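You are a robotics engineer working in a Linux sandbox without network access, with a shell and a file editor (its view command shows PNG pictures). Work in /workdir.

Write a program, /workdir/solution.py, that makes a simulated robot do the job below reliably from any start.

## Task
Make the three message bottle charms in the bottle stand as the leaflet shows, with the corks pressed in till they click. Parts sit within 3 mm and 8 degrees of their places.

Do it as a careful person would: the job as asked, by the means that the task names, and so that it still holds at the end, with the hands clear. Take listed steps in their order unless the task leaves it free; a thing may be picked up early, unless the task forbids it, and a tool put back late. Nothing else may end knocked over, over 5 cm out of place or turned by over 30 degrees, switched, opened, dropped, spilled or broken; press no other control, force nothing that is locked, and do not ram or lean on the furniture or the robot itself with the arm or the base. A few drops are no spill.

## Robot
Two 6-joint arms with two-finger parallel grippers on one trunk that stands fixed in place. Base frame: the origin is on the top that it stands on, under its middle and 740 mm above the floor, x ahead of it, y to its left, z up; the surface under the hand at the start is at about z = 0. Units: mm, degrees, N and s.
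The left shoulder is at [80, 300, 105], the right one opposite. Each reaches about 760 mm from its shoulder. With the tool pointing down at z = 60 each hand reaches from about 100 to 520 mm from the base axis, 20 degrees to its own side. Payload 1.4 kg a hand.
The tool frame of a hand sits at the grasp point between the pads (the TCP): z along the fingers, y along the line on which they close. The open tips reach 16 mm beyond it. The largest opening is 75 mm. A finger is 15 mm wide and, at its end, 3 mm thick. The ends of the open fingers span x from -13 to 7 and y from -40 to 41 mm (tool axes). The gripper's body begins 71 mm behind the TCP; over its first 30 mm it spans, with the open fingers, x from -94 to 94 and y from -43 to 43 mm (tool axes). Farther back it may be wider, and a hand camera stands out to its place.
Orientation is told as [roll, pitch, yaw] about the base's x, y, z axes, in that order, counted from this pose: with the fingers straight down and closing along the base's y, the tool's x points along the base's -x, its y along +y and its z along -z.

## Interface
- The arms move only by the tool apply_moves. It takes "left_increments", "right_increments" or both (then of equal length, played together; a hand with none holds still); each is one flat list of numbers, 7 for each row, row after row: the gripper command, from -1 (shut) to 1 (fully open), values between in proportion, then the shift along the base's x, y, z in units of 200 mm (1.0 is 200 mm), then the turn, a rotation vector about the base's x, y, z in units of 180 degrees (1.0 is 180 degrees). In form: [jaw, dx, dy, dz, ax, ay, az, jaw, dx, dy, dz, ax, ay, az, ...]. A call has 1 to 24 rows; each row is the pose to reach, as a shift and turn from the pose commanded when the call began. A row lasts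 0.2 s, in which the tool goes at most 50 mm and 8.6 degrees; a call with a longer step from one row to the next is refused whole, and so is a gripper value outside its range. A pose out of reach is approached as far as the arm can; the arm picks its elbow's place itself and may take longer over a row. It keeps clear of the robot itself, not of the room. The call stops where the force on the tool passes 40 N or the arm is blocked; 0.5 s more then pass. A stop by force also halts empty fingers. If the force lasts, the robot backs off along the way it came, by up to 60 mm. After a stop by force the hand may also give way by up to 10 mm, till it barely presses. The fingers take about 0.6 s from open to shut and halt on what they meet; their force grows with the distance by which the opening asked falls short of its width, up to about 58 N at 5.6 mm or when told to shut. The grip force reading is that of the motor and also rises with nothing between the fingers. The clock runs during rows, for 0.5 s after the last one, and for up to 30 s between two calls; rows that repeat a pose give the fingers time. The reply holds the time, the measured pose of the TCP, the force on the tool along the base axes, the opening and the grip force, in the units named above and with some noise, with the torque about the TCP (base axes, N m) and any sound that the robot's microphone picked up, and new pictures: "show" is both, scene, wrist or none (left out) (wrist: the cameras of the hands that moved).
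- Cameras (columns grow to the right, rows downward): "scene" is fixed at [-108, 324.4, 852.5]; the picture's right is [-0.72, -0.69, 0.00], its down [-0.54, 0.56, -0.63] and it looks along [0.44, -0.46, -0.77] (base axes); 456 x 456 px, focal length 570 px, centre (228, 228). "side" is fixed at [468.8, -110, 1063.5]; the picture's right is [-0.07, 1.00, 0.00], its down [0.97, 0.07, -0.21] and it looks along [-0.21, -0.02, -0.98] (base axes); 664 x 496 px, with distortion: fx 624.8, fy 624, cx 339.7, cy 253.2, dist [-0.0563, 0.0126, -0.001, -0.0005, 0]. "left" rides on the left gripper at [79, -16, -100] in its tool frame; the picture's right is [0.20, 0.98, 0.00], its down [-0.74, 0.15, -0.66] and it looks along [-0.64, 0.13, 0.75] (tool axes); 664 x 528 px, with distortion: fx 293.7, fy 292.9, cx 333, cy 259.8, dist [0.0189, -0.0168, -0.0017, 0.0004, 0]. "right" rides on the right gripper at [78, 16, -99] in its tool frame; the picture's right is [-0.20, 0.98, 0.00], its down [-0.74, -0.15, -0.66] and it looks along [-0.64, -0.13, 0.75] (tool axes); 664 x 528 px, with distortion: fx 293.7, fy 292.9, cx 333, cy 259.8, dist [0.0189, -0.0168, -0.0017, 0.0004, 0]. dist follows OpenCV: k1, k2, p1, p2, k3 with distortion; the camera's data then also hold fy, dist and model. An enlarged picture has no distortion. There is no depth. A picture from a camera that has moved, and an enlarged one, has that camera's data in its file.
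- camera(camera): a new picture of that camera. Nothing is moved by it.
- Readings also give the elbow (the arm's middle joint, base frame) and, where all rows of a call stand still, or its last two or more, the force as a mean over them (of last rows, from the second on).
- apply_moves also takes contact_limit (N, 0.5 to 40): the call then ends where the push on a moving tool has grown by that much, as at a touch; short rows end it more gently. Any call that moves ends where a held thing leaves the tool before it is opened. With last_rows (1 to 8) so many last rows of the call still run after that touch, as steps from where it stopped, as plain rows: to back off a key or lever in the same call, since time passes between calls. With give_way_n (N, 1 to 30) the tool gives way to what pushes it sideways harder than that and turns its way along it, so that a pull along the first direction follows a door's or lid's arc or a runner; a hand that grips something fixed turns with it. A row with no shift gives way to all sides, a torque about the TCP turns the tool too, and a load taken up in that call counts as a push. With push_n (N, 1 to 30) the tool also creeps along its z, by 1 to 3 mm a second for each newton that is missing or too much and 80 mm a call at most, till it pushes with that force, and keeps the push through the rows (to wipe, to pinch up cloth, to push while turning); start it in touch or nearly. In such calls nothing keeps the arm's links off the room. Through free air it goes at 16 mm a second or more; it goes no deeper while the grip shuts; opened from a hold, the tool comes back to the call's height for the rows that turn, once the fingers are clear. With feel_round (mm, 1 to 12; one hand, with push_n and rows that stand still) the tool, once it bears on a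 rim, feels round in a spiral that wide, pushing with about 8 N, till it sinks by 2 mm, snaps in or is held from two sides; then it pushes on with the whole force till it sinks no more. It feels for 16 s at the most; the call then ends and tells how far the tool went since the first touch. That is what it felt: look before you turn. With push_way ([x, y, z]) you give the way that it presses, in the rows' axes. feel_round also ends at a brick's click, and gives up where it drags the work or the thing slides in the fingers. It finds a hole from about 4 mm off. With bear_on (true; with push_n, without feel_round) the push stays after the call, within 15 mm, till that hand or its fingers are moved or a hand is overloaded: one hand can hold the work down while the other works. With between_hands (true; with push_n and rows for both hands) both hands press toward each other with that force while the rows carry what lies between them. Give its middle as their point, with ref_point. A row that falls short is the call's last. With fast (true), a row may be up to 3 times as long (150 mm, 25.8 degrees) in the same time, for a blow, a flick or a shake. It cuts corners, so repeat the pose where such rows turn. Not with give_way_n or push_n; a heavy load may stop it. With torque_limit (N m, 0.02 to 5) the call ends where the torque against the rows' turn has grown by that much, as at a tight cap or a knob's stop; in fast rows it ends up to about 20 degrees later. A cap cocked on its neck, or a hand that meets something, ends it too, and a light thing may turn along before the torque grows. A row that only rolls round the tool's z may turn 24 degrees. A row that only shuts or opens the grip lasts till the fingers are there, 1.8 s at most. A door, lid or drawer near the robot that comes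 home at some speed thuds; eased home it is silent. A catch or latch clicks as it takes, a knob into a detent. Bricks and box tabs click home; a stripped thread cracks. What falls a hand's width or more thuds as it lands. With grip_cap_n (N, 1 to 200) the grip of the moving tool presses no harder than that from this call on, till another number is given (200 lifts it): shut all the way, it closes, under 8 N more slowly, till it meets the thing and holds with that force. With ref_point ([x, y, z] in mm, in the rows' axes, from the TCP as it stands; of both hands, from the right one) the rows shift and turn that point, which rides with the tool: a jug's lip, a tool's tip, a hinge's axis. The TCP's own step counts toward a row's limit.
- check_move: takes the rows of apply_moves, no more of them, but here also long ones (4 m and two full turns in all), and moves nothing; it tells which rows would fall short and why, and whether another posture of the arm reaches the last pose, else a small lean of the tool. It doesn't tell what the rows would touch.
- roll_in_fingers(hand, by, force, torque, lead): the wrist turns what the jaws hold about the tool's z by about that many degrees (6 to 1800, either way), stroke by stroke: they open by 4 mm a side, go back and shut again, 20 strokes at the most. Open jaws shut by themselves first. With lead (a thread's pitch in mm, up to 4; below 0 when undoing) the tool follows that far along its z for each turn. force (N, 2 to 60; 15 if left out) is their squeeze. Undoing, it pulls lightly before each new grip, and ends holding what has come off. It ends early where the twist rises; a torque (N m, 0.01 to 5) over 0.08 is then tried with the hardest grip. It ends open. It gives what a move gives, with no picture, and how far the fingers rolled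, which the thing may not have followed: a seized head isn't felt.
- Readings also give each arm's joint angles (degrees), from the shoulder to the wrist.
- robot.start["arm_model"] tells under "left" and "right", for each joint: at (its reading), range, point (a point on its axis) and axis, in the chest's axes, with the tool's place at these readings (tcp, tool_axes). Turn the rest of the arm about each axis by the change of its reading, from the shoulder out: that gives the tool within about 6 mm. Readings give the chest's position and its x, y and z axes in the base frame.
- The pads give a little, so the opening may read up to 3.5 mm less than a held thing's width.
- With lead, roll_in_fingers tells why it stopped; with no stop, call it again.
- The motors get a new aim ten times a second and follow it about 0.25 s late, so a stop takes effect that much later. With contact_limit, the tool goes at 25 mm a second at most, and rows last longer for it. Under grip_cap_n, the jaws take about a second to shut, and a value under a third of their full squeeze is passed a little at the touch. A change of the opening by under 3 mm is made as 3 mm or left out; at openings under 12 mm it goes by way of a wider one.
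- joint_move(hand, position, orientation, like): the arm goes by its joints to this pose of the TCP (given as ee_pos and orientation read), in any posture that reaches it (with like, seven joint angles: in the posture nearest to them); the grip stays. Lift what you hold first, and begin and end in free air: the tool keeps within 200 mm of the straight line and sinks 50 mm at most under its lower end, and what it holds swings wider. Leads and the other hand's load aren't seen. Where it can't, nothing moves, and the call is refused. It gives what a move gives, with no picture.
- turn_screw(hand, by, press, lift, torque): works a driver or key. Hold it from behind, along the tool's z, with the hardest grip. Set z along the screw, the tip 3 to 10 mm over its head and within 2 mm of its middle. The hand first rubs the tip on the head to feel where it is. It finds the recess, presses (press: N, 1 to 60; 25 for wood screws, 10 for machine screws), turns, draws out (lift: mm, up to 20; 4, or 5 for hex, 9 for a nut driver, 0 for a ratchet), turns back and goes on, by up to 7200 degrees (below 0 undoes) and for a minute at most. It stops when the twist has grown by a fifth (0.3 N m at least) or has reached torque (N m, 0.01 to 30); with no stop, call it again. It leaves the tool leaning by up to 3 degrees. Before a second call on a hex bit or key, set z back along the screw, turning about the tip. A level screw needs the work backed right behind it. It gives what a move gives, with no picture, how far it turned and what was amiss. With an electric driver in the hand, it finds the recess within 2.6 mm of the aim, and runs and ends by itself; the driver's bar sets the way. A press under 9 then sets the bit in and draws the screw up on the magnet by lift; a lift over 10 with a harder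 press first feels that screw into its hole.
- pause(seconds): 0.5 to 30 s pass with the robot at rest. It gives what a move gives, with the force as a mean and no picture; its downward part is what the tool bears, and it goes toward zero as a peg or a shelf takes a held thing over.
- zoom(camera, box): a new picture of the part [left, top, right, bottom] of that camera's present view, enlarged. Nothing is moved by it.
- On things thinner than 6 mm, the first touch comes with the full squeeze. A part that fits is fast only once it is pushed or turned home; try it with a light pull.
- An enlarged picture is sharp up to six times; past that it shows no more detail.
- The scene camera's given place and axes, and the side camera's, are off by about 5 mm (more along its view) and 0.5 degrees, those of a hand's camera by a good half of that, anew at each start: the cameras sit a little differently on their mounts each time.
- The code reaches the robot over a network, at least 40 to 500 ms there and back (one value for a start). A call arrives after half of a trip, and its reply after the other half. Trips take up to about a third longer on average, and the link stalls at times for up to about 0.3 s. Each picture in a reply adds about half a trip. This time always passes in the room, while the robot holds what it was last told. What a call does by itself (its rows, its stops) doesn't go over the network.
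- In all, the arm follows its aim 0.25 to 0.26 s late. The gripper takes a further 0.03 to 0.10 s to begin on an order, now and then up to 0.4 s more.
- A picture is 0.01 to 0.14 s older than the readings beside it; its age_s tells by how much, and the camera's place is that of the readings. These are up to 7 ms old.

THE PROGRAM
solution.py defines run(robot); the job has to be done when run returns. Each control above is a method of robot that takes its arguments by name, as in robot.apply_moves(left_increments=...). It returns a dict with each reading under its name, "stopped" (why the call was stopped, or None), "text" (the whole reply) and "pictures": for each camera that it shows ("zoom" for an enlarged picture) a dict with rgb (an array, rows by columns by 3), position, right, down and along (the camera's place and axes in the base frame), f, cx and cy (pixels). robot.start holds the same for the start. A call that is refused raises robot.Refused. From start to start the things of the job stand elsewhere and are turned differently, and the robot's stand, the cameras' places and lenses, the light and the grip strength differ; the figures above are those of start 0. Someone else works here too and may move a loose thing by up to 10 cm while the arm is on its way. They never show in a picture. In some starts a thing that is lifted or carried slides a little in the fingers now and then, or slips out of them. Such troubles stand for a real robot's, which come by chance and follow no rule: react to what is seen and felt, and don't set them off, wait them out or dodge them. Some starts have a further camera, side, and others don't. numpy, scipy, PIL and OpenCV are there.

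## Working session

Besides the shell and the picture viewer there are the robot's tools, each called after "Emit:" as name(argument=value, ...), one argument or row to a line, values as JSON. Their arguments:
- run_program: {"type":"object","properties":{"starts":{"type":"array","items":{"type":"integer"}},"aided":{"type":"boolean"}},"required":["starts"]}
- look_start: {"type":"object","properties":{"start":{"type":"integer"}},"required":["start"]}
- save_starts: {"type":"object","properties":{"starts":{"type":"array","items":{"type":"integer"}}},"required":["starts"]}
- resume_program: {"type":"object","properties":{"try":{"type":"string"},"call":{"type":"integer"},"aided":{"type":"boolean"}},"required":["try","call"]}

Start 0 reads:
clock: 0.0
left_ee_pos: [397.4, 297.3, 112.4]
left_orientation: [-0.1, 1.2, 0.0]
left_ft_force: [0.6, -0.7, -0.5]
left_wrist_torque: [0.0, -0.01, 0.02]
left_gripper_width: 75.1
left_grasp_force: 0.0
left_joint angles: [0.3, 25.7, 0.0, 76.1, 79.4, 89.9, 0.4]
left_elbow: [194.0, 299.0, 343.1]
right_ee_pos: [276.1, -456.5, 118.0]
right_orientation: [-0.1, 0.5, 0.0]
right_ft_force: [0.0, -0.1, 0.2]
right_wrist_torque: [-0.02, 0.03, 0.0]
right_gripper_width: 75.1
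right_grasp_force: 0.1
right_joint angles: [-30.9, 7.2, 0.0, 98.7, 74.5, 90.3, -30.9]
right_elbow: [105.0, -326.9, 366.9]
chest position: [-0.0, 0.1, 105.1]
chest axes: [[1.0, 0.0, 0.0], [0.0, 1.0, 0.0], [0.0, 0.0, 1.0]]
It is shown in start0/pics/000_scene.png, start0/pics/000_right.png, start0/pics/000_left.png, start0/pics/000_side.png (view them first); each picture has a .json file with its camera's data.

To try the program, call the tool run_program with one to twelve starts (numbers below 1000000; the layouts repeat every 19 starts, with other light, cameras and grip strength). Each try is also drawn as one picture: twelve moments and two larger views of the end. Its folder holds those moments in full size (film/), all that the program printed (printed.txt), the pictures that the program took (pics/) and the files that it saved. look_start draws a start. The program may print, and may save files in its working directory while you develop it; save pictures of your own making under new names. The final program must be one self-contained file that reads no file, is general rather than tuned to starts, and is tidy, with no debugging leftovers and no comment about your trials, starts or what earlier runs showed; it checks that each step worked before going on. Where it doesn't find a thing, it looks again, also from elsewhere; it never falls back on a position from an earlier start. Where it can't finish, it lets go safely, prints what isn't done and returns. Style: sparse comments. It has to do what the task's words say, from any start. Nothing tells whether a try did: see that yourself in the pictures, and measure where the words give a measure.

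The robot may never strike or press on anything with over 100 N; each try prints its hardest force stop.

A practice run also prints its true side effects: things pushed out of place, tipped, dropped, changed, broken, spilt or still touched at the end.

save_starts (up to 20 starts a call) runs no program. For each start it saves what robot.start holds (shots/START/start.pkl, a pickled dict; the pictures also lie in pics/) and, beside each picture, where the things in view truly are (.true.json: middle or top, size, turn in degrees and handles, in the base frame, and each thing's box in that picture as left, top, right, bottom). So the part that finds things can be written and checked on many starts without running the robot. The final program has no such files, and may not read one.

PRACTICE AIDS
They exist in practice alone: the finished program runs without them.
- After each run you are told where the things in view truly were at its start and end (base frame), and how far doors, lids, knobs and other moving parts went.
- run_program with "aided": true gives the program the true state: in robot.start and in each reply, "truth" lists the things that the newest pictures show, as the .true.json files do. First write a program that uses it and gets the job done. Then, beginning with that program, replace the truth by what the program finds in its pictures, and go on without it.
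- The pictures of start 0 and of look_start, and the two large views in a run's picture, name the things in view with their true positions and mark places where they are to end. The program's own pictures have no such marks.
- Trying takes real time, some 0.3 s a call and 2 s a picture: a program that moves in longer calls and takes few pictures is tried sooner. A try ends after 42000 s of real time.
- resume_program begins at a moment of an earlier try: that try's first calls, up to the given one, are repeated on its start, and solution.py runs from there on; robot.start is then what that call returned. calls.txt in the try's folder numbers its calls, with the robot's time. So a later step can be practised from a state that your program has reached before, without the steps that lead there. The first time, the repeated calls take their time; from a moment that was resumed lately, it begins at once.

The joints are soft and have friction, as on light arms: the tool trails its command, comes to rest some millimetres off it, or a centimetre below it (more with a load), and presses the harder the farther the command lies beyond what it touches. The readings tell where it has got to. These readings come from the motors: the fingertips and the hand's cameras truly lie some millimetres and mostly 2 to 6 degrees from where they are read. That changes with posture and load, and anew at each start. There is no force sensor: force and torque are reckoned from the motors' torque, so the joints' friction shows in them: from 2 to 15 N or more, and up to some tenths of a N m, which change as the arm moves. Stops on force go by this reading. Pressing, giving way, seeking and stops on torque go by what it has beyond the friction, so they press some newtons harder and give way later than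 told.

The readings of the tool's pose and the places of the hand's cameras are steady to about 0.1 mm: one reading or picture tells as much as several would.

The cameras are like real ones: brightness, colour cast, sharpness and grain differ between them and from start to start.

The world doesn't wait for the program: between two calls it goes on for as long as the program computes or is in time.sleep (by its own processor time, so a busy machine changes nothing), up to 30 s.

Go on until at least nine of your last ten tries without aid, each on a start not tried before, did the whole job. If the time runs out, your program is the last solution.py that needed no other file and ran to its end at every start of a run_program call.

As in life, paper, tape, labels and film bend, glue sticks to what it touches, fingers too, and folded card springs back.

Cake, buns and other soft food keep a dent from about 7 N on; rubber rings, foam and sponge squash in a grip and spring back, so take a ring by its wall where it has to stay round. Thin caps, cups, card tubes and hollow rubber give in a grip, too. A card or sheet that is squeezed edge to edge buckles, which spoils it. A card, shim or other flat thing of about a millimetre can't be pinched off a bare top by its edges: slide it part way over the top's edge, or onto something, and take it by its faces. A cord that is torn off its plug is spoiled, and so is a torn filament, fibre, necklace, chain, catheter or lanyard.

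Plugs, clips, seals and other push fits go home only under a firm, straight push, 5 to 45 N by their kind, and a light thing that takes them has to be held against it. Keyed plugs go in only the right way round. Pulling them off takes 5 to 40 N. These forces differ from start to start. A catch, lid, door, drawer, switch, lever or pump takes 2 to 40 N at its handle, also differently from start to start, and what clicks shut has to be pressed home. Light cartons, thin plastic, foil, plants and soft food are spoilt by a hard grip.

```bash
cd /workdir; ls -laR . | head -50; cat start0/pics/*.json; nproc; free -g; python3 -V; python3 -c "import cv2,scipy,numpy;print(cv2.__version__,scipy.__version__,numpy.__version__)"
```

```text
.:
total 16
drwxr-xr-x  4 agent agent 4096 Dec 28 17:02 .
drwxr-xr-x 22 root  root  4096 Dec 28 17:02 ..
drwxr-xr-x  2 agent agent 4096 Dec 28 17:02 pics
drwxr-xr-x  3 agent agent 4096 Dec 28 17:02 start0

./pics:
total 8
drwxr-xr-x 2 agent agent 4096 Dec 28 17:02 .
drwxr-xr-x 4 agent agent 4096 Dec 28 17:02 ..

./start0:
total 12
drwxr-xr-x 3 agent agent 4096 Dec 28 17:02 .
drwxr-xr-x 4 agent agent 4096 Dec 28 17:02 ..
drwxr-xr-x 2 agent agent 4096 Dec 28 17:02 pics

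./start0/pics:
total 1712
drwxr-xr-x 2 agent agent   4096 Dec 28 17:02 .
drwxr-xr-x 3 agent agent   4096 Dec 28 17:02 ..
-rw-r--r-- 1 agent agent    273 Jan  1  1970 000_left.json
-rw-r--r-- 1 agent agent 401084 Jan  1  1970 000_left.png
-rw-r--r-- 1 agent agent    277 Jan  1  1970 000_right.json
-rw-r--r-- 1 agent agent 440243 Jan  1  1970 000_right.png
-rw-r--r-- 1 agent agent    197 Jan  1  1970 000_scene.json
-rw-r--r-- 1 agent agent 377276 Jan  1  1970 000_scene.png
-rw-r--r-- 1 agent agent    276 Jan  1  1970 000_side.json
-rw-r--r-- 1 agent agent 499892 Jan  1  1970 000_side.png
{"position": [321.1, 281.1, 213.7], "right": [-0.2051, 0.9787, 0.0022], "down": [0.7529, 0.1563, 0.6393], "along": [0.6254, 0.1328, -0.769], "f": 293.7, "cx": 333.0, "cy": 259.8, "fy": 292.9, "dist": [0.0189, -0.0168, -0.0017, 0.0004, 0], "model": "radial", "age_s": 0.123}{"position": [199.2, -440.7, 217.7], "right": [0.2008, 0.9796, -0.0041], "down": [0.7456, -0.1501, 0.6493], "along": [0.6354, -0.1334, -0.7606], "f": 293.7, "cx": 333.0, "cy": 259.8, "fy": 292.9, "dist": [0.0189, -0.0168, -0.0017, 0.0004, 0], "model": "radial", "age_s": 0.129}{"position": [-108.0, 324.4, 852.5], "right": [-0.7204, -0.6936, 0.0], "down": [-0.5365, 0.5573, -0.6338], "along": [0.4395, -0.4566, -0.7735], "f": 569.6, "cx": 228.0, "cy": 228.0, "age_s": 0.105}{"position": [468.8, -110.0, 1063.5], "right": [-0.0723, 0.9974, 0.0], "down": [0.9743, 0.0707, -0.2137], "along": [-0.2132, -0.0155, -0.9769], "f": 624.8, "cx": 339.7, "cy": 253.2, "fy": 624.0, "dist": [-0.0563, 0.0126, -0.001, -0.0005, 0], "model": "radial", "age_s": 0.125}2
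               total        used        free      shared  buff/cache   available
Mem:               3           0           3           0           0           3
Swap:              0           0           0
Python 3.13.15
4.12.0 1.16.1 2.3.5
```

View /workdir/start0/pics/000_scene.png

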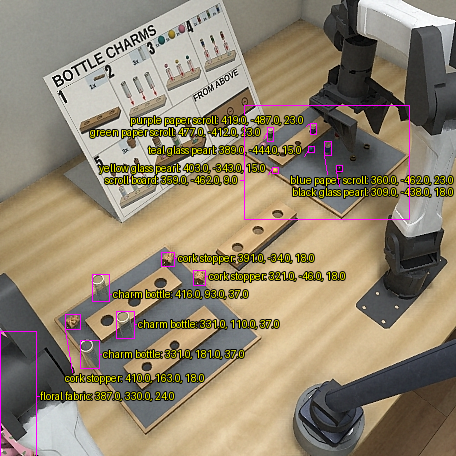

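View /workdir/start0/pics/000_right.png

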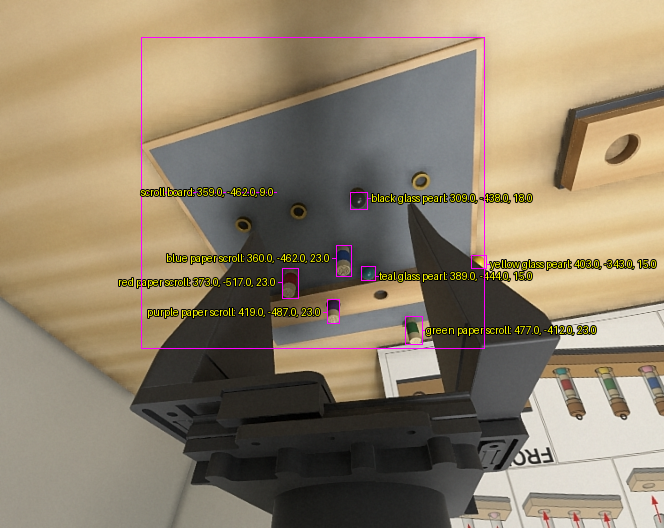

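View /workdir/start0/pics/000_left.png

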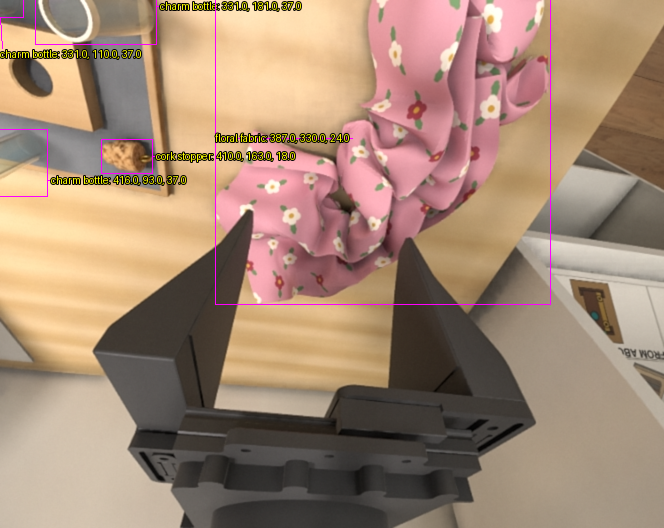

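View /workdir/start0/pics/000_side.png

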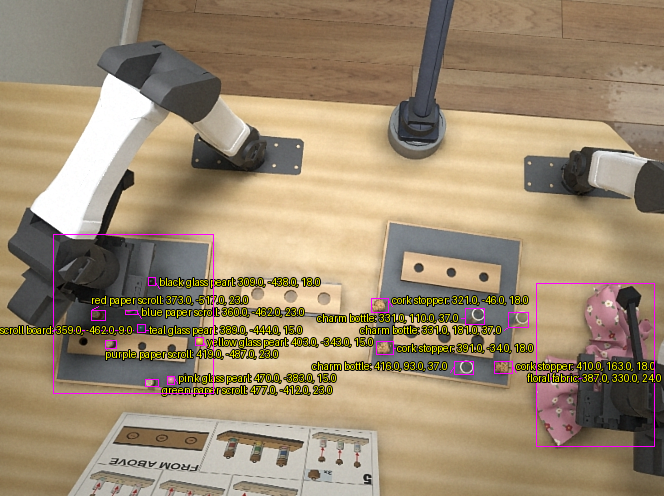

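Emit:
save_starts(
  starts=[0,1,2,3,4,5,6,7,8,9,10,11,12,13,14,15,16,17,18],
)

```text
shots/0: start.pkl, pics/000_scene.true.json, pics/000_right.true.json, pics/000_left.true.json, pics/000_side.true.json
shots/1: start.pkl, pics/000_scene.true.json, pics/000_right.true.json, pics/000_left.true.json, pics/000_side.true.json
shots/2: start.pkl, pics/000_scene.true.json, pics/000_right.true.json, pics/000_left.true.json, pics/000_side.true.json
shots/3: start.pkl, pics/000_scene.true.json, pics/000_right.true.json, pics/000_left.true.json, pics/000_side.true.json
shots/4: start.pkl, pics/000_scene.true.json, pics/000_right.true.json, pics/000_left.true.json, pics/000_side.true.json
shots/5: start.pkl, pics/000_scene.true.json, pics/000_right.true.json, pics/000_left.true.json, pics/000_side.true.json
shots/6: start.pkl, pics/000_scene.true.json, pics/000_right.true.json, pics/000_left.true.json, pics/000_side.true.json
shots/7: start.pkl, pics/000_scene.true.json, pics/000_right.true.json, pics/000_left.true.json, pics/000_side.true.json
shots/8: start.pkl, pics/000_scene.true.json, pics/000_right.true.json, pics/000_left.true.json, pics/000_side.true.json
shots/9: start.pkl, pics/000_scene.true.json, pics/000_right.true.json, pics/000_left.true.json, pics/000_side.true.json
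shots/10: start.pkl, pics/000_scene.true.json, pics/000_right.true.json, pics/000_left.true.json, pics/000_side.true.json
shots/11: start.pkl, pics/000_scene.true.json, pics/000_right.true.json, pics/000_left.true.json, pics/000_side.true.json
shots/12: start.pkl, pics/000_scene.true.json, pics/000_right.true.json, pics/000_left.true.json, pics/000_side.true.json
shots/13: start.pkl, pics/000_scene.true.json, pics/000_right.true.json, pics/000_left.true.json, pics/000_side.true.json
shots/14: start.pkl, pics/000_scene.true.json, pics/000_right.true.json, pics/000_left.true.json, pics/000_side.true.json
shots/15: start.pkl, pics/000_scene.true.json, pics/000_right.true.json, pics/000_left.true.json, pics/000_side.true.json
shots/16: start.pkl, pics/000_scene.true.json, pics/000_right.true.json, pics/000_left.true.json, pics/000_side.true.json
shots/17: start.pkl, pics/000_scene.true.json, pics/000_right.true.json, pics/000_left.true.json, pics/000_side.true.json
shots/18: start.pkl, pics/000_scene.true.json, pics/000_right.true.json, pics/000_left.true.json, pics/000_side.true.json
```

Emit:
look_start(
  start=1,
)

```text
clock: 0.0
left_ee_pos: [397.1, 297.5, 110.8]
left_orientation: [-0.2, 1.3, 0.1]
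left_ft_force: [0.1, -0.3, 0.6]
left_wrist_torque: [0.01, -0.01, 0.0]
left_gripper_width: 75.2
left_grasp_force: 0.0
left_joint angles: [0.3, 25.7, 0.0, 76.4, 79.2, 89.8, 0.4]
left_elbow: [195.0, 299.0, 343.0]
right_ee_pos: [397.5, -297.4, 119.3]
right_orientation: [0.0, 1.7, 0.0]
right_ft_force: [-0.9, -0.3, -0.2]
right_wrist_torque: [0.02, 0.03, 0.0]
right_gripper_width: 75.2
right_grasp_force: 0.1
right_joint angles: [0.4, 26.3, 0.0, 73.8, 81.6, 90.0, 0.4]
right_elbow: [197.0, -299.0, 342.0]
chest position: [-0.1, -0.0, 104.9]
chest axes: [[1.0, 0.0, 0.0], [0.0, 1.0, 0.0], [0.0, 0.0, 1.0]]
pictures: runs/002_start1/pics/000_scene.png, runs/002_start1/pics/000_right.png, runs/002_start1/pics/000_left.png, runs/002_start1/pics/000_side.png
```

```bash
cd /workdir; ls shots/0 shots/0/pics; for f in shots/0/pics/000_side.true.json; do cat $f; echo; done; python3 -c "
import pickle
s=pickle.load(open('shots/0/start.pkl','rb'))
for k,v in s.items():
    if k=='pictures':
        for c,p in v.items(): print(c,{a:(b if a!='rgb' else b.shape) for a,b in p.items()})
    else: print(k,repr(v))
"
```

```text
shots/0:
pics
start.pkl

shots/0/pics:
000_left.json
000_left.png
000_left.true.json
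000_right.json
000_right.png
000_right.true.json
000_scene.json
000_scene.png
000_scene.true.json
000_side.json
000_side.png
000_side.true.json
{"time_s": 0.0, "things": [{"name": "charm bottle", "centre": [416.0, 93.0, 37.0], "size": [20.0, 20.0, 58.0], "yaw": -47.0, "tilt": 0, "foot_top_z": [8.0, 66.0], "box": [454, 361, 473, 374]}, {"name": "pink glass pearl", "centre": [470.0, -383.0, 15.0], "size": [13.0, 13.0, 13.0], "yaw": 142.0, "tilt": 0, "foot_top_z": [8.0, 21.0], "box": [167, 376, 174, 384]}, {"name": "blue paper scroll", "centre": [360.0, -462.0, 23.0], "size": [12.0, 12.0, 30.0], "yaw": -90.0, "tilt": 0, "foot_top_z": [8.0, 38.0], "box": [125, 310, 137, 314]}, {"name": "charm bottle", "centre": [331.0, 181.0, 37.0], "size": [20.0, 20.0, 58.0], "yaw": -79.0, "tilt": 0, "foot_top_z": [8.0, 66.0], "box": [508, 312, 528, 327]}, {"name": "yellow glass pearl", "centre": [403.0, -343.0, 15.0], "size": [13.0, 13.0, 13.0], "yaw": 149.0, "tilt": 0, "foot_top_z": [8.0, 21.0], "box": [195, 337, 203, 345]}, {"name": "green paper scroll", "centre": [477.0, -412.0, 23.0], "size": [12.0, 12.0, 30.0], "yaw": -156.0, "tilt": 0, "foot_top_z": [8.0, 38.0], "box": [145, 379, 158, 386]}, {"name": "charm bottle", "centre": [331.0, 110.0, 37.0], "size": [20.0, 20.0, 58.0], "yaw": 0.0, "tilt": 0, "foot_top_z": [8.0, 66.0], "box": [465, 308, 484, 324]}, {"name": "teal glass pearl", "centre": [389.0, -444.0, 15.0], "size": [13.0, 13.0, 13.0], "yaw": -115.0, "tilt": 27, "foot_top_z": [5.0, 24.0], "box": [137, 324, 145, 332]}, {"name": "red paper scroll", "centre": [373.0, -517.0, 23.0], "size": [12.0, 12.0, 30.0], "yaw": -116.0, "tilt": 0, "foot_top_z": [8.0, 38.0], "box": [91, 310, 105, 320]}, {"name": "cork stopper", "centre": [321.0, -46.0, 18.0], "size": [20.0, 20.0, 27.0], "yaw":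 30.0, "tilt": 90, "foot_top_z": [8.0, 28.0], "box": [371, 298, 388, 312]}, {"name": "cork stopper", "centre": [391.0, -34.0, 18.0], "size": [20.0, 20.0, 27.0], "yaw": 21.0, "tilt": 90, "foot_top_z": [6.0, 29.0], "box": [376, 341, 393, 354]}, {"name": "cork stopper", "centre": [410.0, 163.0, 18.0], "size": [20.0, 20.0, 27.0], "yaw": 0.0, "tilt": 90, "foot_top_z": [7.0, 29.0], "box": [494, 361, 512, 373]}, {"name": "floral fabric", "centre": [387.0, 330.0, 24.0], "corners": [[256.0, 338.0, 0.0], [457.0, 220.0, 18.0], [530.0, 253.0, 31.0], [320.0, 420.0, 5.0]], "top_z": 66.0, "own_corners": [[320.0, 420.0, 5.0], [261.0, 324.0, 0.0], [400.0, 241.0, 26.0], [510.0, 243.0, 1.0]], "lies_open": 0.23, "box": [536, 283, 654, 446]}, {"name": "black glass pearl", "centre": [309.0, -438.0, 18.0], "size": [13.0, 13.0, 13.0], "yaw": -90.0, "tilt": 0, "foot_top_z": [11.0, 24.0], "box": [148, 277, 155, 285]}, {"name": "scroll board", "centre": [359.0, -462.0, 9.0], "size": [240.0, 260.0, 18.0], "yaw": -90.0, "tilt": 0, "foot_top_z": [0.0, 18.0], "box": [53, 234, 213, 393]}, {"name": "purple paper scroll", "centre": [419.0, -487.0, 23.0], "size": [12.0, 12.0, 30.0], "yaw": -90.0, "tilt": 0, "foot_top_z": [8.0, 38.0], "box": [105, 340, 116, 348]}]}
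stopped None
text 'clock: 0.0\nleft_ee_pos: [397.4, 297.3, 112.4]\nleft_orientation: [-0.1, 1.2, 0.0]\nleft_ft_force: [0.6, -0.7, -0.5]\nleft_wrist_torque: [0.0, -0.01, 0.02]\nleft_gripper_width: 75.1\nleft_grasp_force: 0.0\nleft_joint angles: [0.3, 25.7, 0.0, 76.1, 79.4, 89.9, 0.4]\nleft_elbow: [194.0, 299.0, 343.1]\nright_ee_pos: [276.1, -456.5, 118.0]\nright_orientation: [-0.1, 0.5, 0.0]\nright_ft_force: [0.0, -0.1, 0.2]\nright_wrist_torque: [-0.02, 0.03, 0.0]\nright_gripper_width: 75.1\nright_grasp_force: 0.1\nright_joint angles: [-30.9, 7.2, 0.0, 98.7, 74.5, 90.3, -30.9]\nright_elbow: [105.0, -326.9, 366.9]\nchest position: [-0.0, 0.1, 105.1]\nchest axes: [[1.0, 0.0, 0.0], [0.0, 1.0, 0.0], [0.0, 0.0, 1.0]]'
clock 0.0
left_ee_pos [397.4, 297.3, 112.4]
left_orientation [-0.1, 1.2, 0.0]
left_ft_force [0.6, -0.7, -0.5]
left_wrist_torque [0.0, -0.01, 0.02]
left_gripper_width 75.1
left_grasp_force 0.0
left_joint angles [0.3, 25.7, 0.0, 76.1, 79.4, 89.9, 0.4]
left_elbow [194.0, 299.0, 343.1]
right_ee_pos [276.1, -456.5, 118.0]
right_orientation [-0.1, 0.5, 0.0]
right_ft_force [0.0, -0.1, 0.2]
right_wrist_torque [-0.02, 0.03, 0.0]
right_gripper_width 75.1
right_grasp_force 0.1
right_joint angles [-30.9, 7.2, 0.0, 98.7, 74.5, 90.3, -30.9]
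right_elbow [105.0, -326.9, 366.9]
chest position [-0.0, 0.1, 105.1]
chest axes [[1.0, 0.0, 0.0], [0.0, 1.0, 0.0], [0.0, 0.0, 1.0]]
scene {'position': array([-108. ,  324.4,  852.5]), 'right': array([-0.7204, -0.6936,  0.    ]), 'down': array([-0.5365,  0.5573, -0.6338]), 'along': array([ 0.4395, -0.4566, -0.7735]), 'f': 569.6, 'cx': 228.0, 'cy': 228.0, 'age_s': 0.105, 'rgb': (456, 456, 3)}
right {'position': array([ 199.2, -440.7,  217.7]), 'right': array([ 0.2008,  0.9796, -0.0041]), 'down': array([ 0.7456, -0.1501,  0.6493]), 'along': array([ 0.6354, -0.1334, -0.7606]), 'f': 293.7, 'cx': 333.0, 'cy': 259.8, 'fy': 292.9, 'dist': array([ 0.0189, -0.0168, -0.0017,  0.0004,  0.    ]), 'model': 'radial', 'age_s': 0.129, 'rgb': (528, 664, 3)}
left {'position': array([321.1, 281.1, 213.7]), 'right': array([-0.2051,  0.9787,  0.0022]), 'down': array([0.7529, 0.1563, 0.6393]), 'along': array([ 0.6254,  0.1328, -0.769 ]), 'f': 293.7, 'cx': 333.0, 'cy': 259.8, 'fy': 292.9, 'dist': array([ 0.0189, -0.0168, -0.0017,  0.0004,  0.    ]), 'model': 'radial', 'age_s': 0.123, 'rgb': (528, 664, 3)}
side {'position': array([ 468.8, -110. , 1063.5]), 'right': array([-0.0723,  0.9974,  0.    ]), 'down': array([ 0.9743,  0.0707, -0.2137]), 'along': array([-0.2132, -0.0155, -0.9769]), 'f': 624.8, 'cx': 339.7, 'cy': 253.2, 'fy': 624.0, 'dist': array([-0.0563,  0.0126, -0.001 , -0.0005,  0.    ]), 'model': 'radial', 'age_s': 0.125, 'rgb': (496, 664, 3)}
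arm_model {'left': {'at': [0.35, 25.66, 0.0, 76.14, 79.38, 89.89, 0.39], 'range': [[-148.0, 173.0], [-88.0, 118.0], [0.0, 0.0], [2.0, 175.0], [-88.0, 88.0], [2.0, 178.0], [-118.0, 118.0]], 'point': [[60.0, 300.0, -40.9], [80.0, 299.9, 0.0], [80.0, 299.9, 0.0], [194.3, 299.2, 238.0], [446.4, 297.6, 246.6], [484.4, 297.4, 171.8], [444.2, 297.6, 137.4]], 'axis': [[0.0, 0.0, -1.0], [0.006, 1.0, 0.0], [0.0, 0.0, 0.0], [0.006, 1.0, 0.0], [0.006, 1.0, 0.0], [0.9998, -0.006, -0.0206], [0.0206, 0.0019, 0.9998]], 'slides': [False, False, False, False, False, False, False], 'tcp': [397.5, 297.3, 7.3], 'tool_axes': [[-0.9998, -0.0008, 0.0206], [-0.0009, 1.0, -0.0018], [-0.0206, -0.0019, -0.9998]]}, 'right': {'at': [-30.88, 7.17, 0.0, 98.66, 74.52, 90.32, -30.91], 'range': [[-148.0, 173.0], [-88.0, 118.0], [0.0, 0.0], [2.0, 175.0], [-88.0, 88.0], [2.0, 178.0], [-118.0, 118.0]], 'point': [[60.0, -300.0, -40.9], [77.2, -310.2, 0.0], [77.2, -310.2, 0.0], [105.4, -327.1, 262.0], [321.8, -456.5, 252.9], [355.3, -476.6, 178.6], [321.1, -456.4, 143.6]], 'axis': [[0.0, 0.0, 1.0], [0.5133, 0.8582, 0.0], [0.0, 0.0, 0.0], [0.5133, 0.8582, 0.0], [0.5133, 0.8582, 0.0], [-0.8582, 0.5133, 0.0061], [-0.0081, -0.0017, -1.0]], 'slides': [False, False, False, False, False, False, False], 'tcp': [276.0, -456.6, 12.9], 'tool_axes': [[-1.0, -0.0004, 0.0081], [-0.0004, 1.0, -0.0017], [-0.0081, -0.0017, -1.0]]}}
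```

```bash
cd /workdir; mkdir -p v; cat > mont.py <<'E'
import sys,cv2,numpy as np
def mont(ims,cols,out=None):
    h=max(i.shape[0] for i in ims); w=max(i.shape[1] for i in ims)
    rows=(len(ims)+cols-1)//cols
    M=np.zeros((rows*h,cols*w,3),np.uint8)
    for k,i in enumerate(ims):
        if i.ndim==2: i=cv2.cvtColor(i,cv2.COLOR_GRAY2BGR)
        M[k//cols*h:k//cols*h+i.shape[0],k%cols*w:k%cols*w+i.shape[1]]=i
    if out: cv2.imwrite(out,M)
    return M
if __name__=='__main__':
    mont([cv2.imread(f) for f in sys.argv[3:]],int(sys.argv[2]),sys.argv[1])
E
python3 mont.py v/a.png 4 $(for i in 0 1 2 3 4 5 6 7 8 9 10 11; do echo shots/$i/pics/000_scene.png; done); python3 mont.py v/b.png 4 $(for i in 12 13 14 15 16 17 18; do echo shots/$i/pics/000_scene.png; done)
```

```text
(no output)
```

View /workdir/v/a.png

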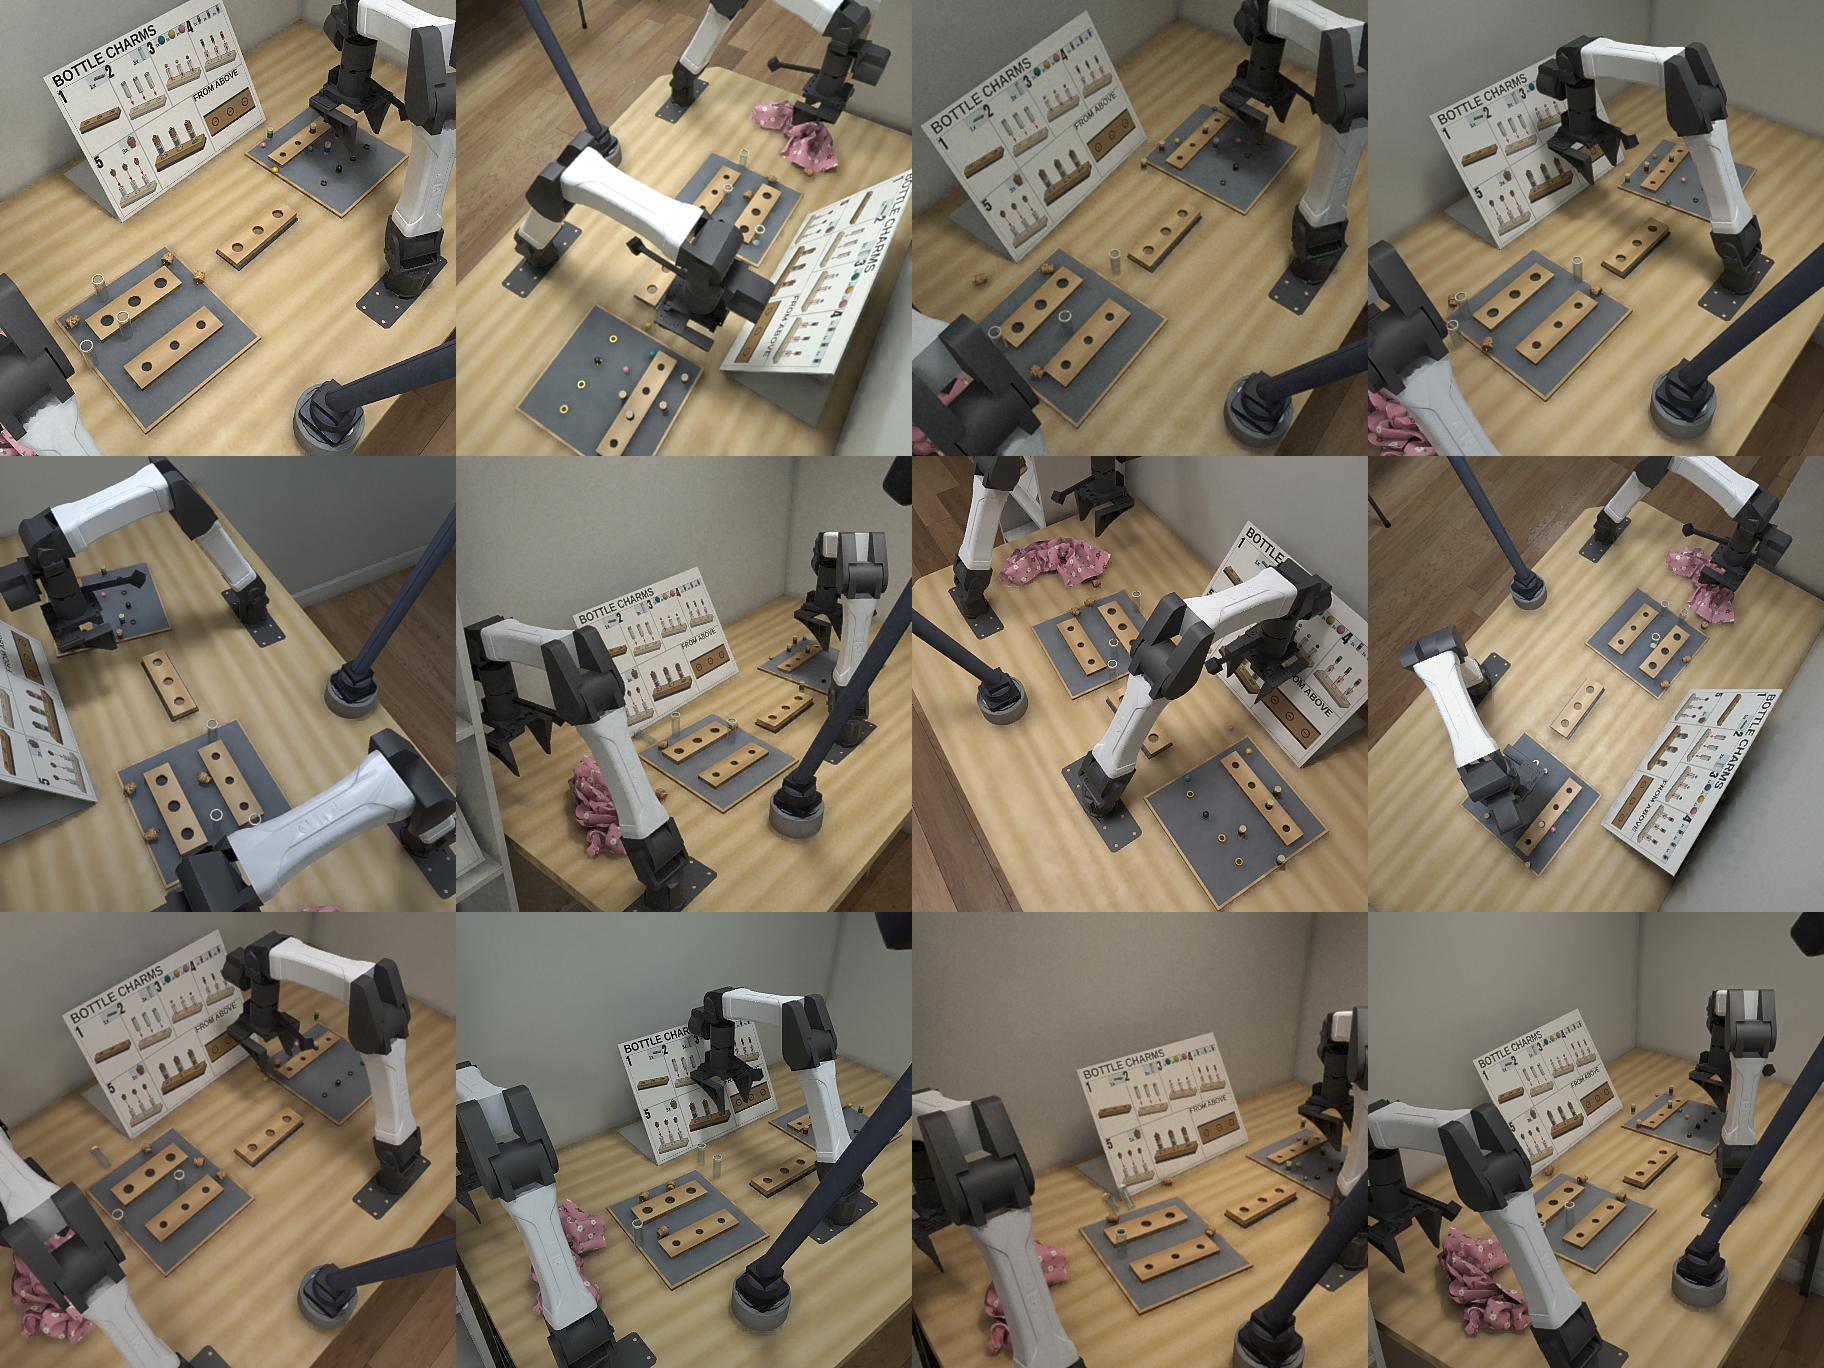

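View /workdir/v/b.png

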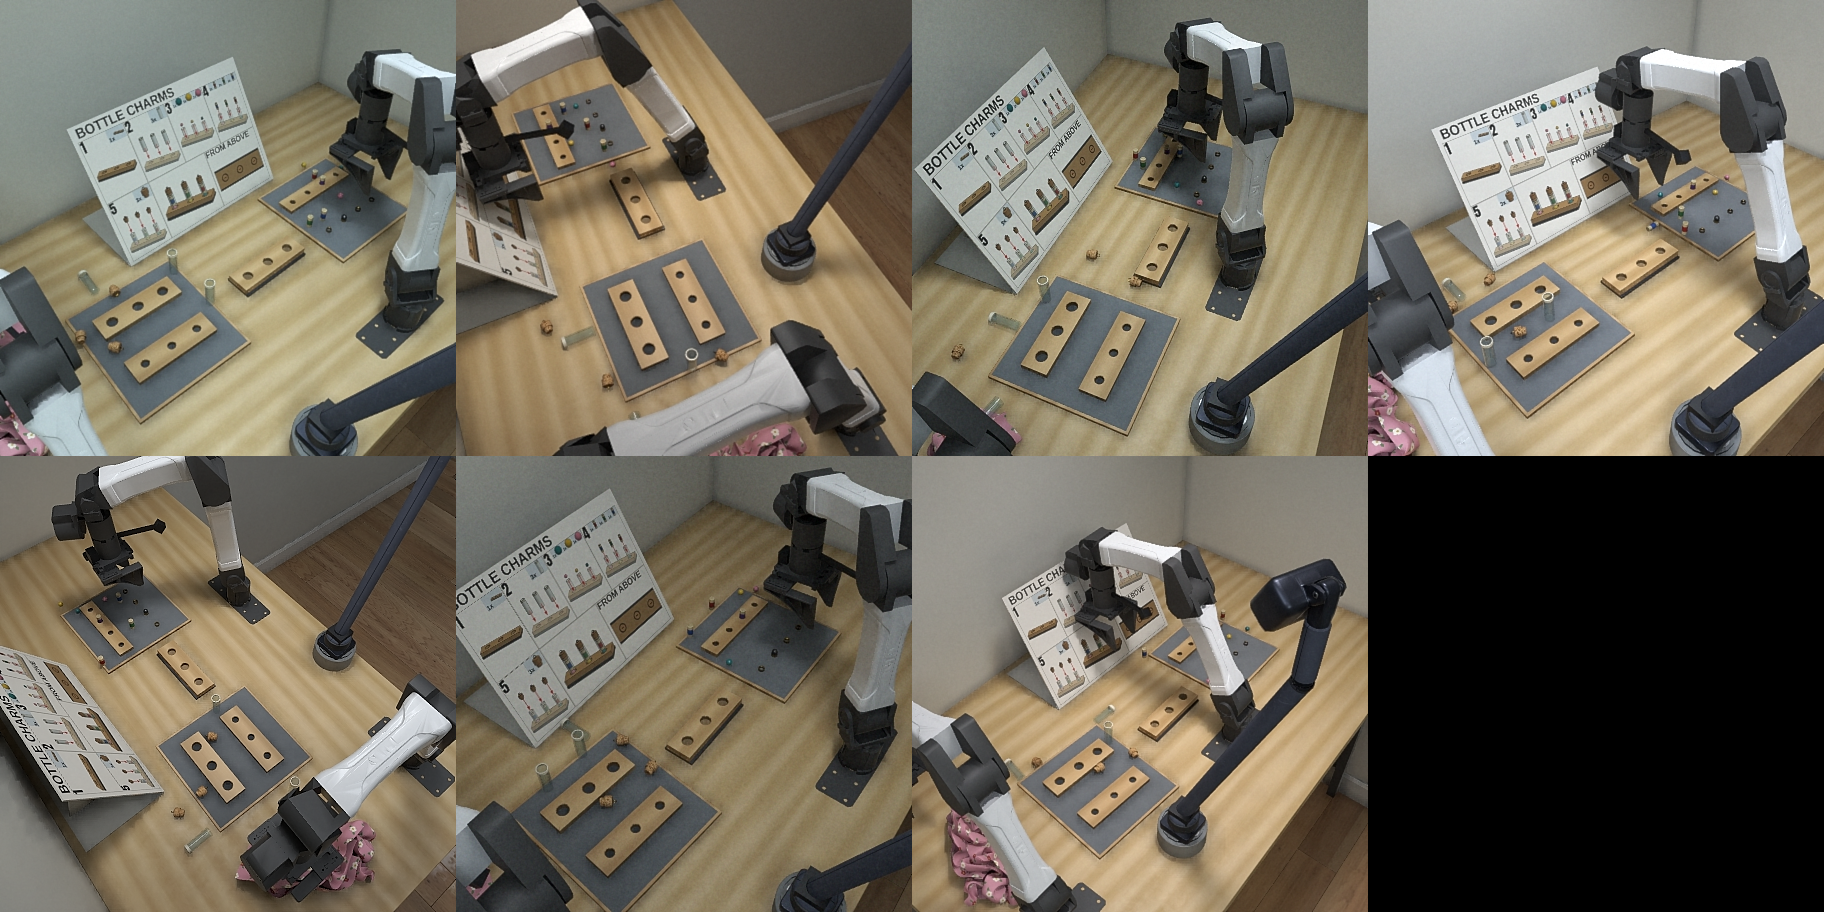

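```bash
cd /workdir; cat > tab.py <<'E'
import json,glob,pickle
for s in range(19):
    T={}
    for f in glob.glob(f'shots/{s}/pics/*.true.json'):
        for t in json.load(open(f))['things']:
            T[(t['name'],tuple(t['centre']))]=t
    st=pickle.load(open(f'shots/{s}/start.pkl','rb'))
    print('---',s,list(st['pictures']),st['left_ee_pos'],st['right_ee_pos'])
    print('; '.join(f"{k[0].replace(' glass','').replace(' paper','').replace('charm ','').replace(' stopper','')} {[int(a) for a in k[1]]} y{T[k].get('yaw',0):.0f} t{T[k].get('tilt')}" if 'pearl' not in k[0] else f"{k[0].split()[0]} {[int(a) for a in k[1]]}" for k in sorted(T)))
E
python3 tab.py
```

```text
--- 0 ['scene', 'right', 'left', 'side'] [397.4, 297.3, 112.4] [276.1, -456.5, 118.0]
black [309, -438, 18]; blue scroll [360, -462, 23] y-90 t0; bottle [331, 110, 37] y0 t0; bottle [331, 181, 37] y-79 t0; bottle [416, 93, 37] y-47 t0; cork [321, -46, 18] y30 t90; cork [391, -34, 18] y21 t90; cork [410, 163, 18] y0 t90; floral fabric [387, 330, 24] y0 tNone; green scroll [477, -412, 23] y-156 t0; pink [470, -383, 15]; purple scroll [419, -487, 23] y-90 t0; red scroll [373, -517, 23] y-116 t0; scroll board [359, -462, 9] y-90 t0; teal [389, -444, 15]; yellow [403, -343, 15]
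--- 1 ['scene', 'right', 'left', 'side'] [397.1, 297.5, 110.8] [397.5, -297.4, 119.3]
black [307, -427, 18]; blue scroll [459, -435, 23] y66 t0; bottle stand [317, -197, 11] y-90 t0; bottle [326, 144, 37] y7 t0; bottle [341, 29, 37] y99 t0; bottle [451, -36, 37] y164 t0; cork [378, 66, 18] y-178 t90; cork [404, 143, 18] y-83 t90; cork [476, 215, 10] y-91 t90; floral fabric [387, 330, 23] y0 tNone; green scroll [388, -456, 23] y-97 t0; pink [363, -413, 15]; red scroll [467, -375, 23] y155 t0; scroll board [357, -452, 9] y-90 t0; teal [389, -365, 15]; yellow [349, -319, 7]
--- 2 ['scene', 'right', 'left', 'side'] [395.2, 297.0, 114.1] [262.4, -474.4, 119.8]
black [303, -430, 18]; blue scroll [372, -457, 23] y-111 t0; bottle [326, 74, 37] y-165 t0; bottle [344, -77, 29] y-30 t0; bottle [395, 163, 37] y124 t0; cork [316, 160, 18] y-78 t90; cork [442, 5, 18] y-48 t90; cork [527, 93, 10] y157 t90; floral fabric [387, 330, 24] y0 tNone; green scroll [463, -318, 15] y128 t0; pink [342, -504, 15]; purple scroll [413, -479, 23] y-89 t0; red scroll [459, -378, 23] y135 t0; scroll board [353, -455, 9] y-89 t0; teal [441, -563, 15]; yellow [449, -421, 15]
--- 3 ['scene', 'right', 'left', 'side'] [398.0, 296.9, 113.3] [398.1, -297.4, 120.2]
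blue scroll [334, -604, 23] y-9 t0; bottle leaflet [578, -278, 133] y-91 t0; bottle stand [267, -247, 11] y-90 t0; bottle [303, -101, 37] y3 t0; bottle [375, 143, 29] y99 t0; bottle [406, 96, 37] y16 t0; cork [252, -97, 18] y3 t90; cork [323, 118, 18] y-52 t90; cork [454, 86, 10] y45 t90; floral fabric [337, 280, 24] y0 tNone; green scroll [409, -405, 23] y-129 t0; pink [311, -494, 15]; purple scroll [373, -537, 23] y-82 t0; red scroll [400, -469, 23] y-69 t0; teal [293, -405, 15]; yellow [417, -532, 15]
--- 4 ['scene', 'right', 'left', 'side'] [397.6, 296.8, 112.6] [397.8, -296.9, 119.6]
black [310, -445, 18]; blue scroll [340, -400, 23] y4 t0; bottle leaflet [624, -231, 133] y-92 t0; bottle stand [317, -197, 11] y-90 t0; bottle [294, -38, 37] y78 t0; bottle [313, 160, 37] y76 t0; bottle [366, 124, 37] y-101 t0; cork [347, 32, 18] y-150 t90; cork [470, 87, 18] y-85 t90; cork [476, -9, 18] y-70 t90; floral fabric [387, 330, 24] y0 tNone; green scroll [323, -571, 23] y61 t0; pink [349, -505, 15]; red scroll [361, -360, 23] y-134 t0; scroll board [356, -477, 9] y-99 t0; yellow [450, -580, 15]
--- 5 ['scene', 'right', 'left', 'side'] [398.7, 296.8, 118.2] [210.4, -515.8, 120.1]
black [222, -535, 18]; blue scroll [377, -558, 23] y-45 t0; bottle [240, -113, 37] y86 t0; bottle [349, -51, 37] y87 t0; bottle [396, 0, 10] y86 t90; cork [239, 119, 10] y-96 t90; cork [268, -153, 18] y166 t90; cork [335, 2, 18] y-62 t90; floral fabric [287, 230, 24] y0 tNone; green scroll [247, -417, 15] y69 t0; pink [395, -498, 15]; purple scroll [332, -584, 23] y-90 t0; red scroll [393, -615, 23] y12 t0; scroll board [272, -560, 9] y-90 t0; teal [390, -663, 15]; yellow [325, -677, 15]
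--- 6 ['scene', 'right', 'left', 'side'] [397.9, 296.7, 114.1] [397.9, -297.3, 121.1]
blue scroll [264, -578, 23] y-159 t0; bottle leaflet [528, -257, 133] y-91 t0; bottle stand [217, -197, 11] y-90 t0; bottle [231, -76, 37] y50 t0; bottle [265, -27, 37] y-180 t0; bottle [387, 68, 37] y126 t0; cork [257, 140, 18] y-161 t90; cork [302, 146, 18] y-93 t90; cork [350, 202, 10] y87 t90; floral fabric [287, 330, 24] y0 tNone; green scroll [346, -479, 23] y-160 t0; pink [372, -318, 7]; purple scroll [317, -492, 23] y-91 t0; red scroll [242, -501, 23] y-178 t0; teal [224, -361, 15]; yellow [363, -383, 15]
--- 7 ['scene', 'right', 'left', 'side'] [396.9, 296.8, 112.3] [279.8, -452.0, 118.6]
black [313, -425, 18]; blue scroll [447, -569, 23] y73 t0; bottle [348, 167, 37] y72 t0; bottle [382, 68, 37] y52 t0; bottle [405, 175, 37] y161 t0; cork [468, 203, 14] y66 t0; cork [472, -11, 18] y-131 t90; cork [482, 84, 18] y-129 t90; floral fabric [387, 330, 24] y0 tNone; green scroll [351, -379, 23] y158 t0; pink [448, -476, 15]; purple scroll [419, -481, 23] y-93 t0; red scroll [302, -540, 23] y156 t0; scroll board [361, -453, 9] y-93 t0; teal [450, -422, 15]; yellow [355, -550, 15]
--- 8 ['scene', 'right', 'left', 'side'] [397.3, 296.9, 123.8] [397.6, -297.3, 120.9]
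black [307, -427, 18]; blue scroll [450, -416, 23] y-54 t0; bottle stand [317, -197, 11] y-90 t0; bottle [353, 33, 37] y103 t0; bottle [368, 173, 37] y60 t0; bottle [532, 105, 10] y84 t90; cork [316, -43, 18] y-93 t90; cork [370, -37, 18] y35 t90; cork [478, 21, 18] y164 t90; floral fabric [387, 330, 24] y0 tNone; green scroll [499, -581, 15] y-15 t0; pink [464, -457, 15]; red scroll [446, -362, 23] y32 t0; scroll board [357, -452, 9] y-90 t0; teal [486, -370, 15]; yellow [442, -319, 7]
--- 9 ['scene', 'right', 'left', 'side'] [397.0, 296.7, 113.4] [398.3, -297.5, 120.2]
blue scroll [388, -671, 23] y153 t0; bottle leaflet [527, -297, 133] y-90 t0; bottle stand [217, -297, 11] y-90 t0; bottle [246, 91, 37] y58 t0; bottle [317, -175, 29] y-131 t0; bottle [375, -175, 29] y145 t0; cork [238, 37, 18] y96 t90; cork [341, -59, 18] y138 t90; cork [345, 12, 18] y-64 t90; floral fabric [287, 230, 24] y0 tNone; green scroll [271, -663, 23] y152 t0; pink [376, -594, 15]; red scroll [295, -461, 23] y12 t0; scroll board [274, -557, 9] y-90 t0; teal [297, -615, 15]; yellow [312, -672, 15]
--- 10 ['scene', 'right', 'left', 'side'] [397.1, 296.9, 105.0] [211.7, -517.1, 120.4]
black [257, -527, 18]; blue scroll [316, -445, 23] y-24 t0; bottle [321, 33, 37] y167 t0; bottle [454, -75, 22] y78 t62; bottle [471, -46, 10] y79 t90; cork [263, -139, 18] y26 t90; cork [419, -13, 18] y-53 t90; cork [465, -197, 10] y137 t90; floral fabric [337, 230, 24] y0 tNone; green scroll [447, -674, 15] y30 t0; pink [399, -593, 15]; purple scroll [367, -577, 23] y-90 t0; red scroll [309, -569, 23] y143 t0; scroll board [307, -552, 9] y-90 t0; teal [268, -447, 15]; yellow [316, -485, 15]
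--- 11 ['scene', 'right', 'left', 'side'] [397.6, 297.0, 107.8] [163.4, -538.2, 118.9]
black [257, -527, 18]; blue scroll [410, -665, 23] y-50 t0; bottle [296, -5, 37] y36 t0; bottle [306, 77, 37] y47 t0; bottle [383, 91, 29] y73 t0; cork [255, -143, 18] y89 t90; cork [368, -151, 18] y-15 t90; cork [458, -146, 11] y-27 t139; floral fabric [337, 230, 24] y0 tNone; green scroll [450, -518, 15] y24 t0; pink [444, -646, 7]; purple scroll [367, -577, 23] y-90 t0; red scroll [383, -434, 23] y-78 t0; scroll board [307, -552, 9] y-90 t0; teal [338, -583, 15]; yellow [305, -559, 15]
--- 12 ['scene', 'right', 'left', 'side'] [397.1, 297.1, 112.6] [263.5, -471.8, 118.5]
black [299, -419, 18]; blue scroll [331, -385, 23] y23 t0; bottle [325, -50, 37] y-59 t0; bottle [433, -44, 37] y-27 t0; bottle [522, 102, 10] y86 t90; cork [355, 144, 18] y-53 t90; cork [418, 179, 18] y-114 t90; cork [462, 77, 18] y-99 t90; floral fabric [387, 330, 24] y0 tNone; green scroll [337, -347, 23] y-164 t0; pink [352, -471, 15]; purple scroll [408, -470, 23] y-91 t0; red scroll [435, -473, 23] y-140 t0; scroll board [348, -444, 9] y-91 t0; teal [418, -553, 15]; yellow [493, -501, 7]
--- 13 ['scene', 'right', 'left', 'side'] [398.2, 296.9, 122.3] [397.7, -297.0, 120.4]
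blue scroll [271, -566, 23] y58 t0; bottle leaflet [521, -321, 133] y-91 t0; bottle stand [217, -247, 11] y-90 t0; bottle [262, 120, 37] y-113 t0; bottle [382, 181, 10] y179 t89; bottle [420, -13, 10] y89 t90; cork [209, 125, 18] y39 t90; cork [402, 86, 10] y-101 t90; cork [466, -57, 10] y8 t90; floral fabric [288, 280, 22] y0 tNone; green scroll [225, -415, 23] y165 t0; pink [223, -369, 7]; purple scroll [317, -527, 23] y-90 t0; red scroll [237, -494, 23] y-18 t0; teal [240, -571, 15]; yellow [288, -461, 15]
--- 14 ['scene', 'right', 'left', 'side'] [397.0, 297.1, 113.6] [204.3, -520.7, 120.6]
black [207, -527, 18]; blue scroll [289, -589, 23] y-18 t0; bottle [349, 136, 10] y169 t90; bottle [374, -101, 37] y17 t0; bottle [417, -26, 10] y-88 t90; cork [238, -203, 10] y-91 t90; cork [340, -233, 10] y-78 t90; cork [459, 58, 10] y10 t90; floral fabric [287, 230, 23] y0 tNone; green scroll [351, -513, 23] y6 t0; pink [192, -452, 15]; purple scroll [317, -577, 23] y-90 t0; red scroll [379, -535, 23] y-84 t0; scroll board [257, -552, 9] y-90 t0; teal [257, -485, 15]; yellow [347, -644, 15]
--- 15 ['scene', 'right', 'left', 'side'] [397.7, 296.6, 123.8] [397.4, -296.9, 121.1]
black [307, -427, 18]; blue scroll [394, -313, 6] y0 t90; bottle stand [317, -197, 11] y-90 t0; bottle [329, 154, 37] y102 t0; bottle [339, 20, 37] y148 t0; bottle [518, 112, 10] y90 t90; cork [345, 85, 18] y-120 t90; cork [483, 138, 10] y112 t90; cork [496, 45, 10] y26 t90; floral fabric [387, 330, 24] y0 tNone; green scroll [370, -379, 23] y45 t0; pink [398, -587, 7]; red scroll [329, -344, 23] y-27 t0; scroll board [357, -452, 9] y-90 t0; teal [454, -404, 15]; yellow [372, -505, 15]
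--- 16 ['scene', 'right', 'left', 'side'] [396.1, 297.3, 113.7] [277.2, -456.2, 119.3]
black [293, -407, 18]; blue scroll [324, -487, 23] y-176 t0; bottle board [363, 47, 10] y-91 t0; bottle [320, 192, 29] y-21 t0; bottle [328, -59, 37] y165 t0; bottle [539, 150, 10] y-89 t90; cork [382, -10, 18] y129 t90; cork [472, 77, 18] y-1 t90; cork [539, 78, 10] y-136 t90; floral fabric [387, 330, 24] y0 tNone; green scroll [346, -390, 23] y-26 t0; pink [354, -515, 15]; purple scroll [404, -455, 23] y-89 t0; red scroll [467, -339, 23] y36 t0; scroll board [343, -431, 9] y-89 t0; teal [433, -525, 15]
--- 17 ['scene', 'right', 'left', 'side'] [396.8, 297.0, 112.4] [249.2, -485.9, 118.5]
black [307, -427, 18]; blue scroll [478, -372, 23] y0 t0; bottle [455, 70, 37] y-106 t0; bottle [456, -15, 37] y95 t0; bottle [500, -47, 10] y90 t90; cork [335, -62, 18] y96 t90; cork [350, 33, 18] y39 t90; cork [414, -74, 18] y-145 t90; floral fabric [387, 330, 24] y0 tNone; green scroll [386, -621, 15] y116 t0; pink [449, -587, 7]; purple scroll [417, -477, 23] y-90 t0; red scroll [496, -477, 15] y129 t0; scroll board [357, -452, 9] y-90 t0; teal [367, -351, 15]; yellow [466, -548, 15]
--- 18 ['scene', 'right', 'left', 'side'] [396.8, 297.0, 107.8] [398.6, -296.9, 118.6]
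blue scroll [393, -374, 15] y6 t0; bottle leaflet [523, -307, 133] y-92 t0; bottle stand [217, -247, 11] y-90 t0; bottle [274, -93, 37] y88 t0; bottle [335, -146, 10] y178 t90; bottle [382, 102, 10] y-100 t90; cork [205, -96, 18] y90 t90; cork [235, -18, 18] y19 t90; cork [359, 55, 11] y4 t112; floral fabric [287, 280, 24] y0 tNone; green scroll [375, -635, 15] y-71 t0; pink [202, -394, 15]; purple scroll [317, -527, 23] y-90 t0; red scroll [319, -636, 15] y142 t0; teal [238, -637, 7]; yellow [255, -569, 15]
```

```bash
cd /workdir; cat > solution.py <<'E'
import numpy as np, cv2
def run(robot):
    r=robot.zoom(camera='scene',box=[30,0,270,230])
    print(r['text']); print({k:(v if k!='rgb' else v.shape) for k,v in r['pictures']['zoom'].items()})
    r=robot.zoom(camera='scene',box=[130,10,240,120])
    print({k:(v if k!='rgb' else v.shape) for k,v in r['pictures']['zoom'].items()})
    r=robot.zoom(camera='scene',box=[140,80,260,200])
    r=robot.zoom(camera='scene',box=[50,230,270,440])
    r=robot.zoom(camera='scene',box=[200,180,310,290])
    r=robot.zoom(camera='right',box=[220,160,440,360])
    print({k:(v if k!='rgb' else v.shape) for k,v in r['pictures']['zoom'].items()})
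    r=robot.zoom(camera='left',box=[0,0,200,200])
    r=robot.zoom(camera='side',box=[360,210,540,400])
    print(r['text'])
    r=robot.camera(camera='left')
    print(r['text'])
    print([a for a in dir(robot) if not a.startswith('_')])
E
```

```text
(no output)
```

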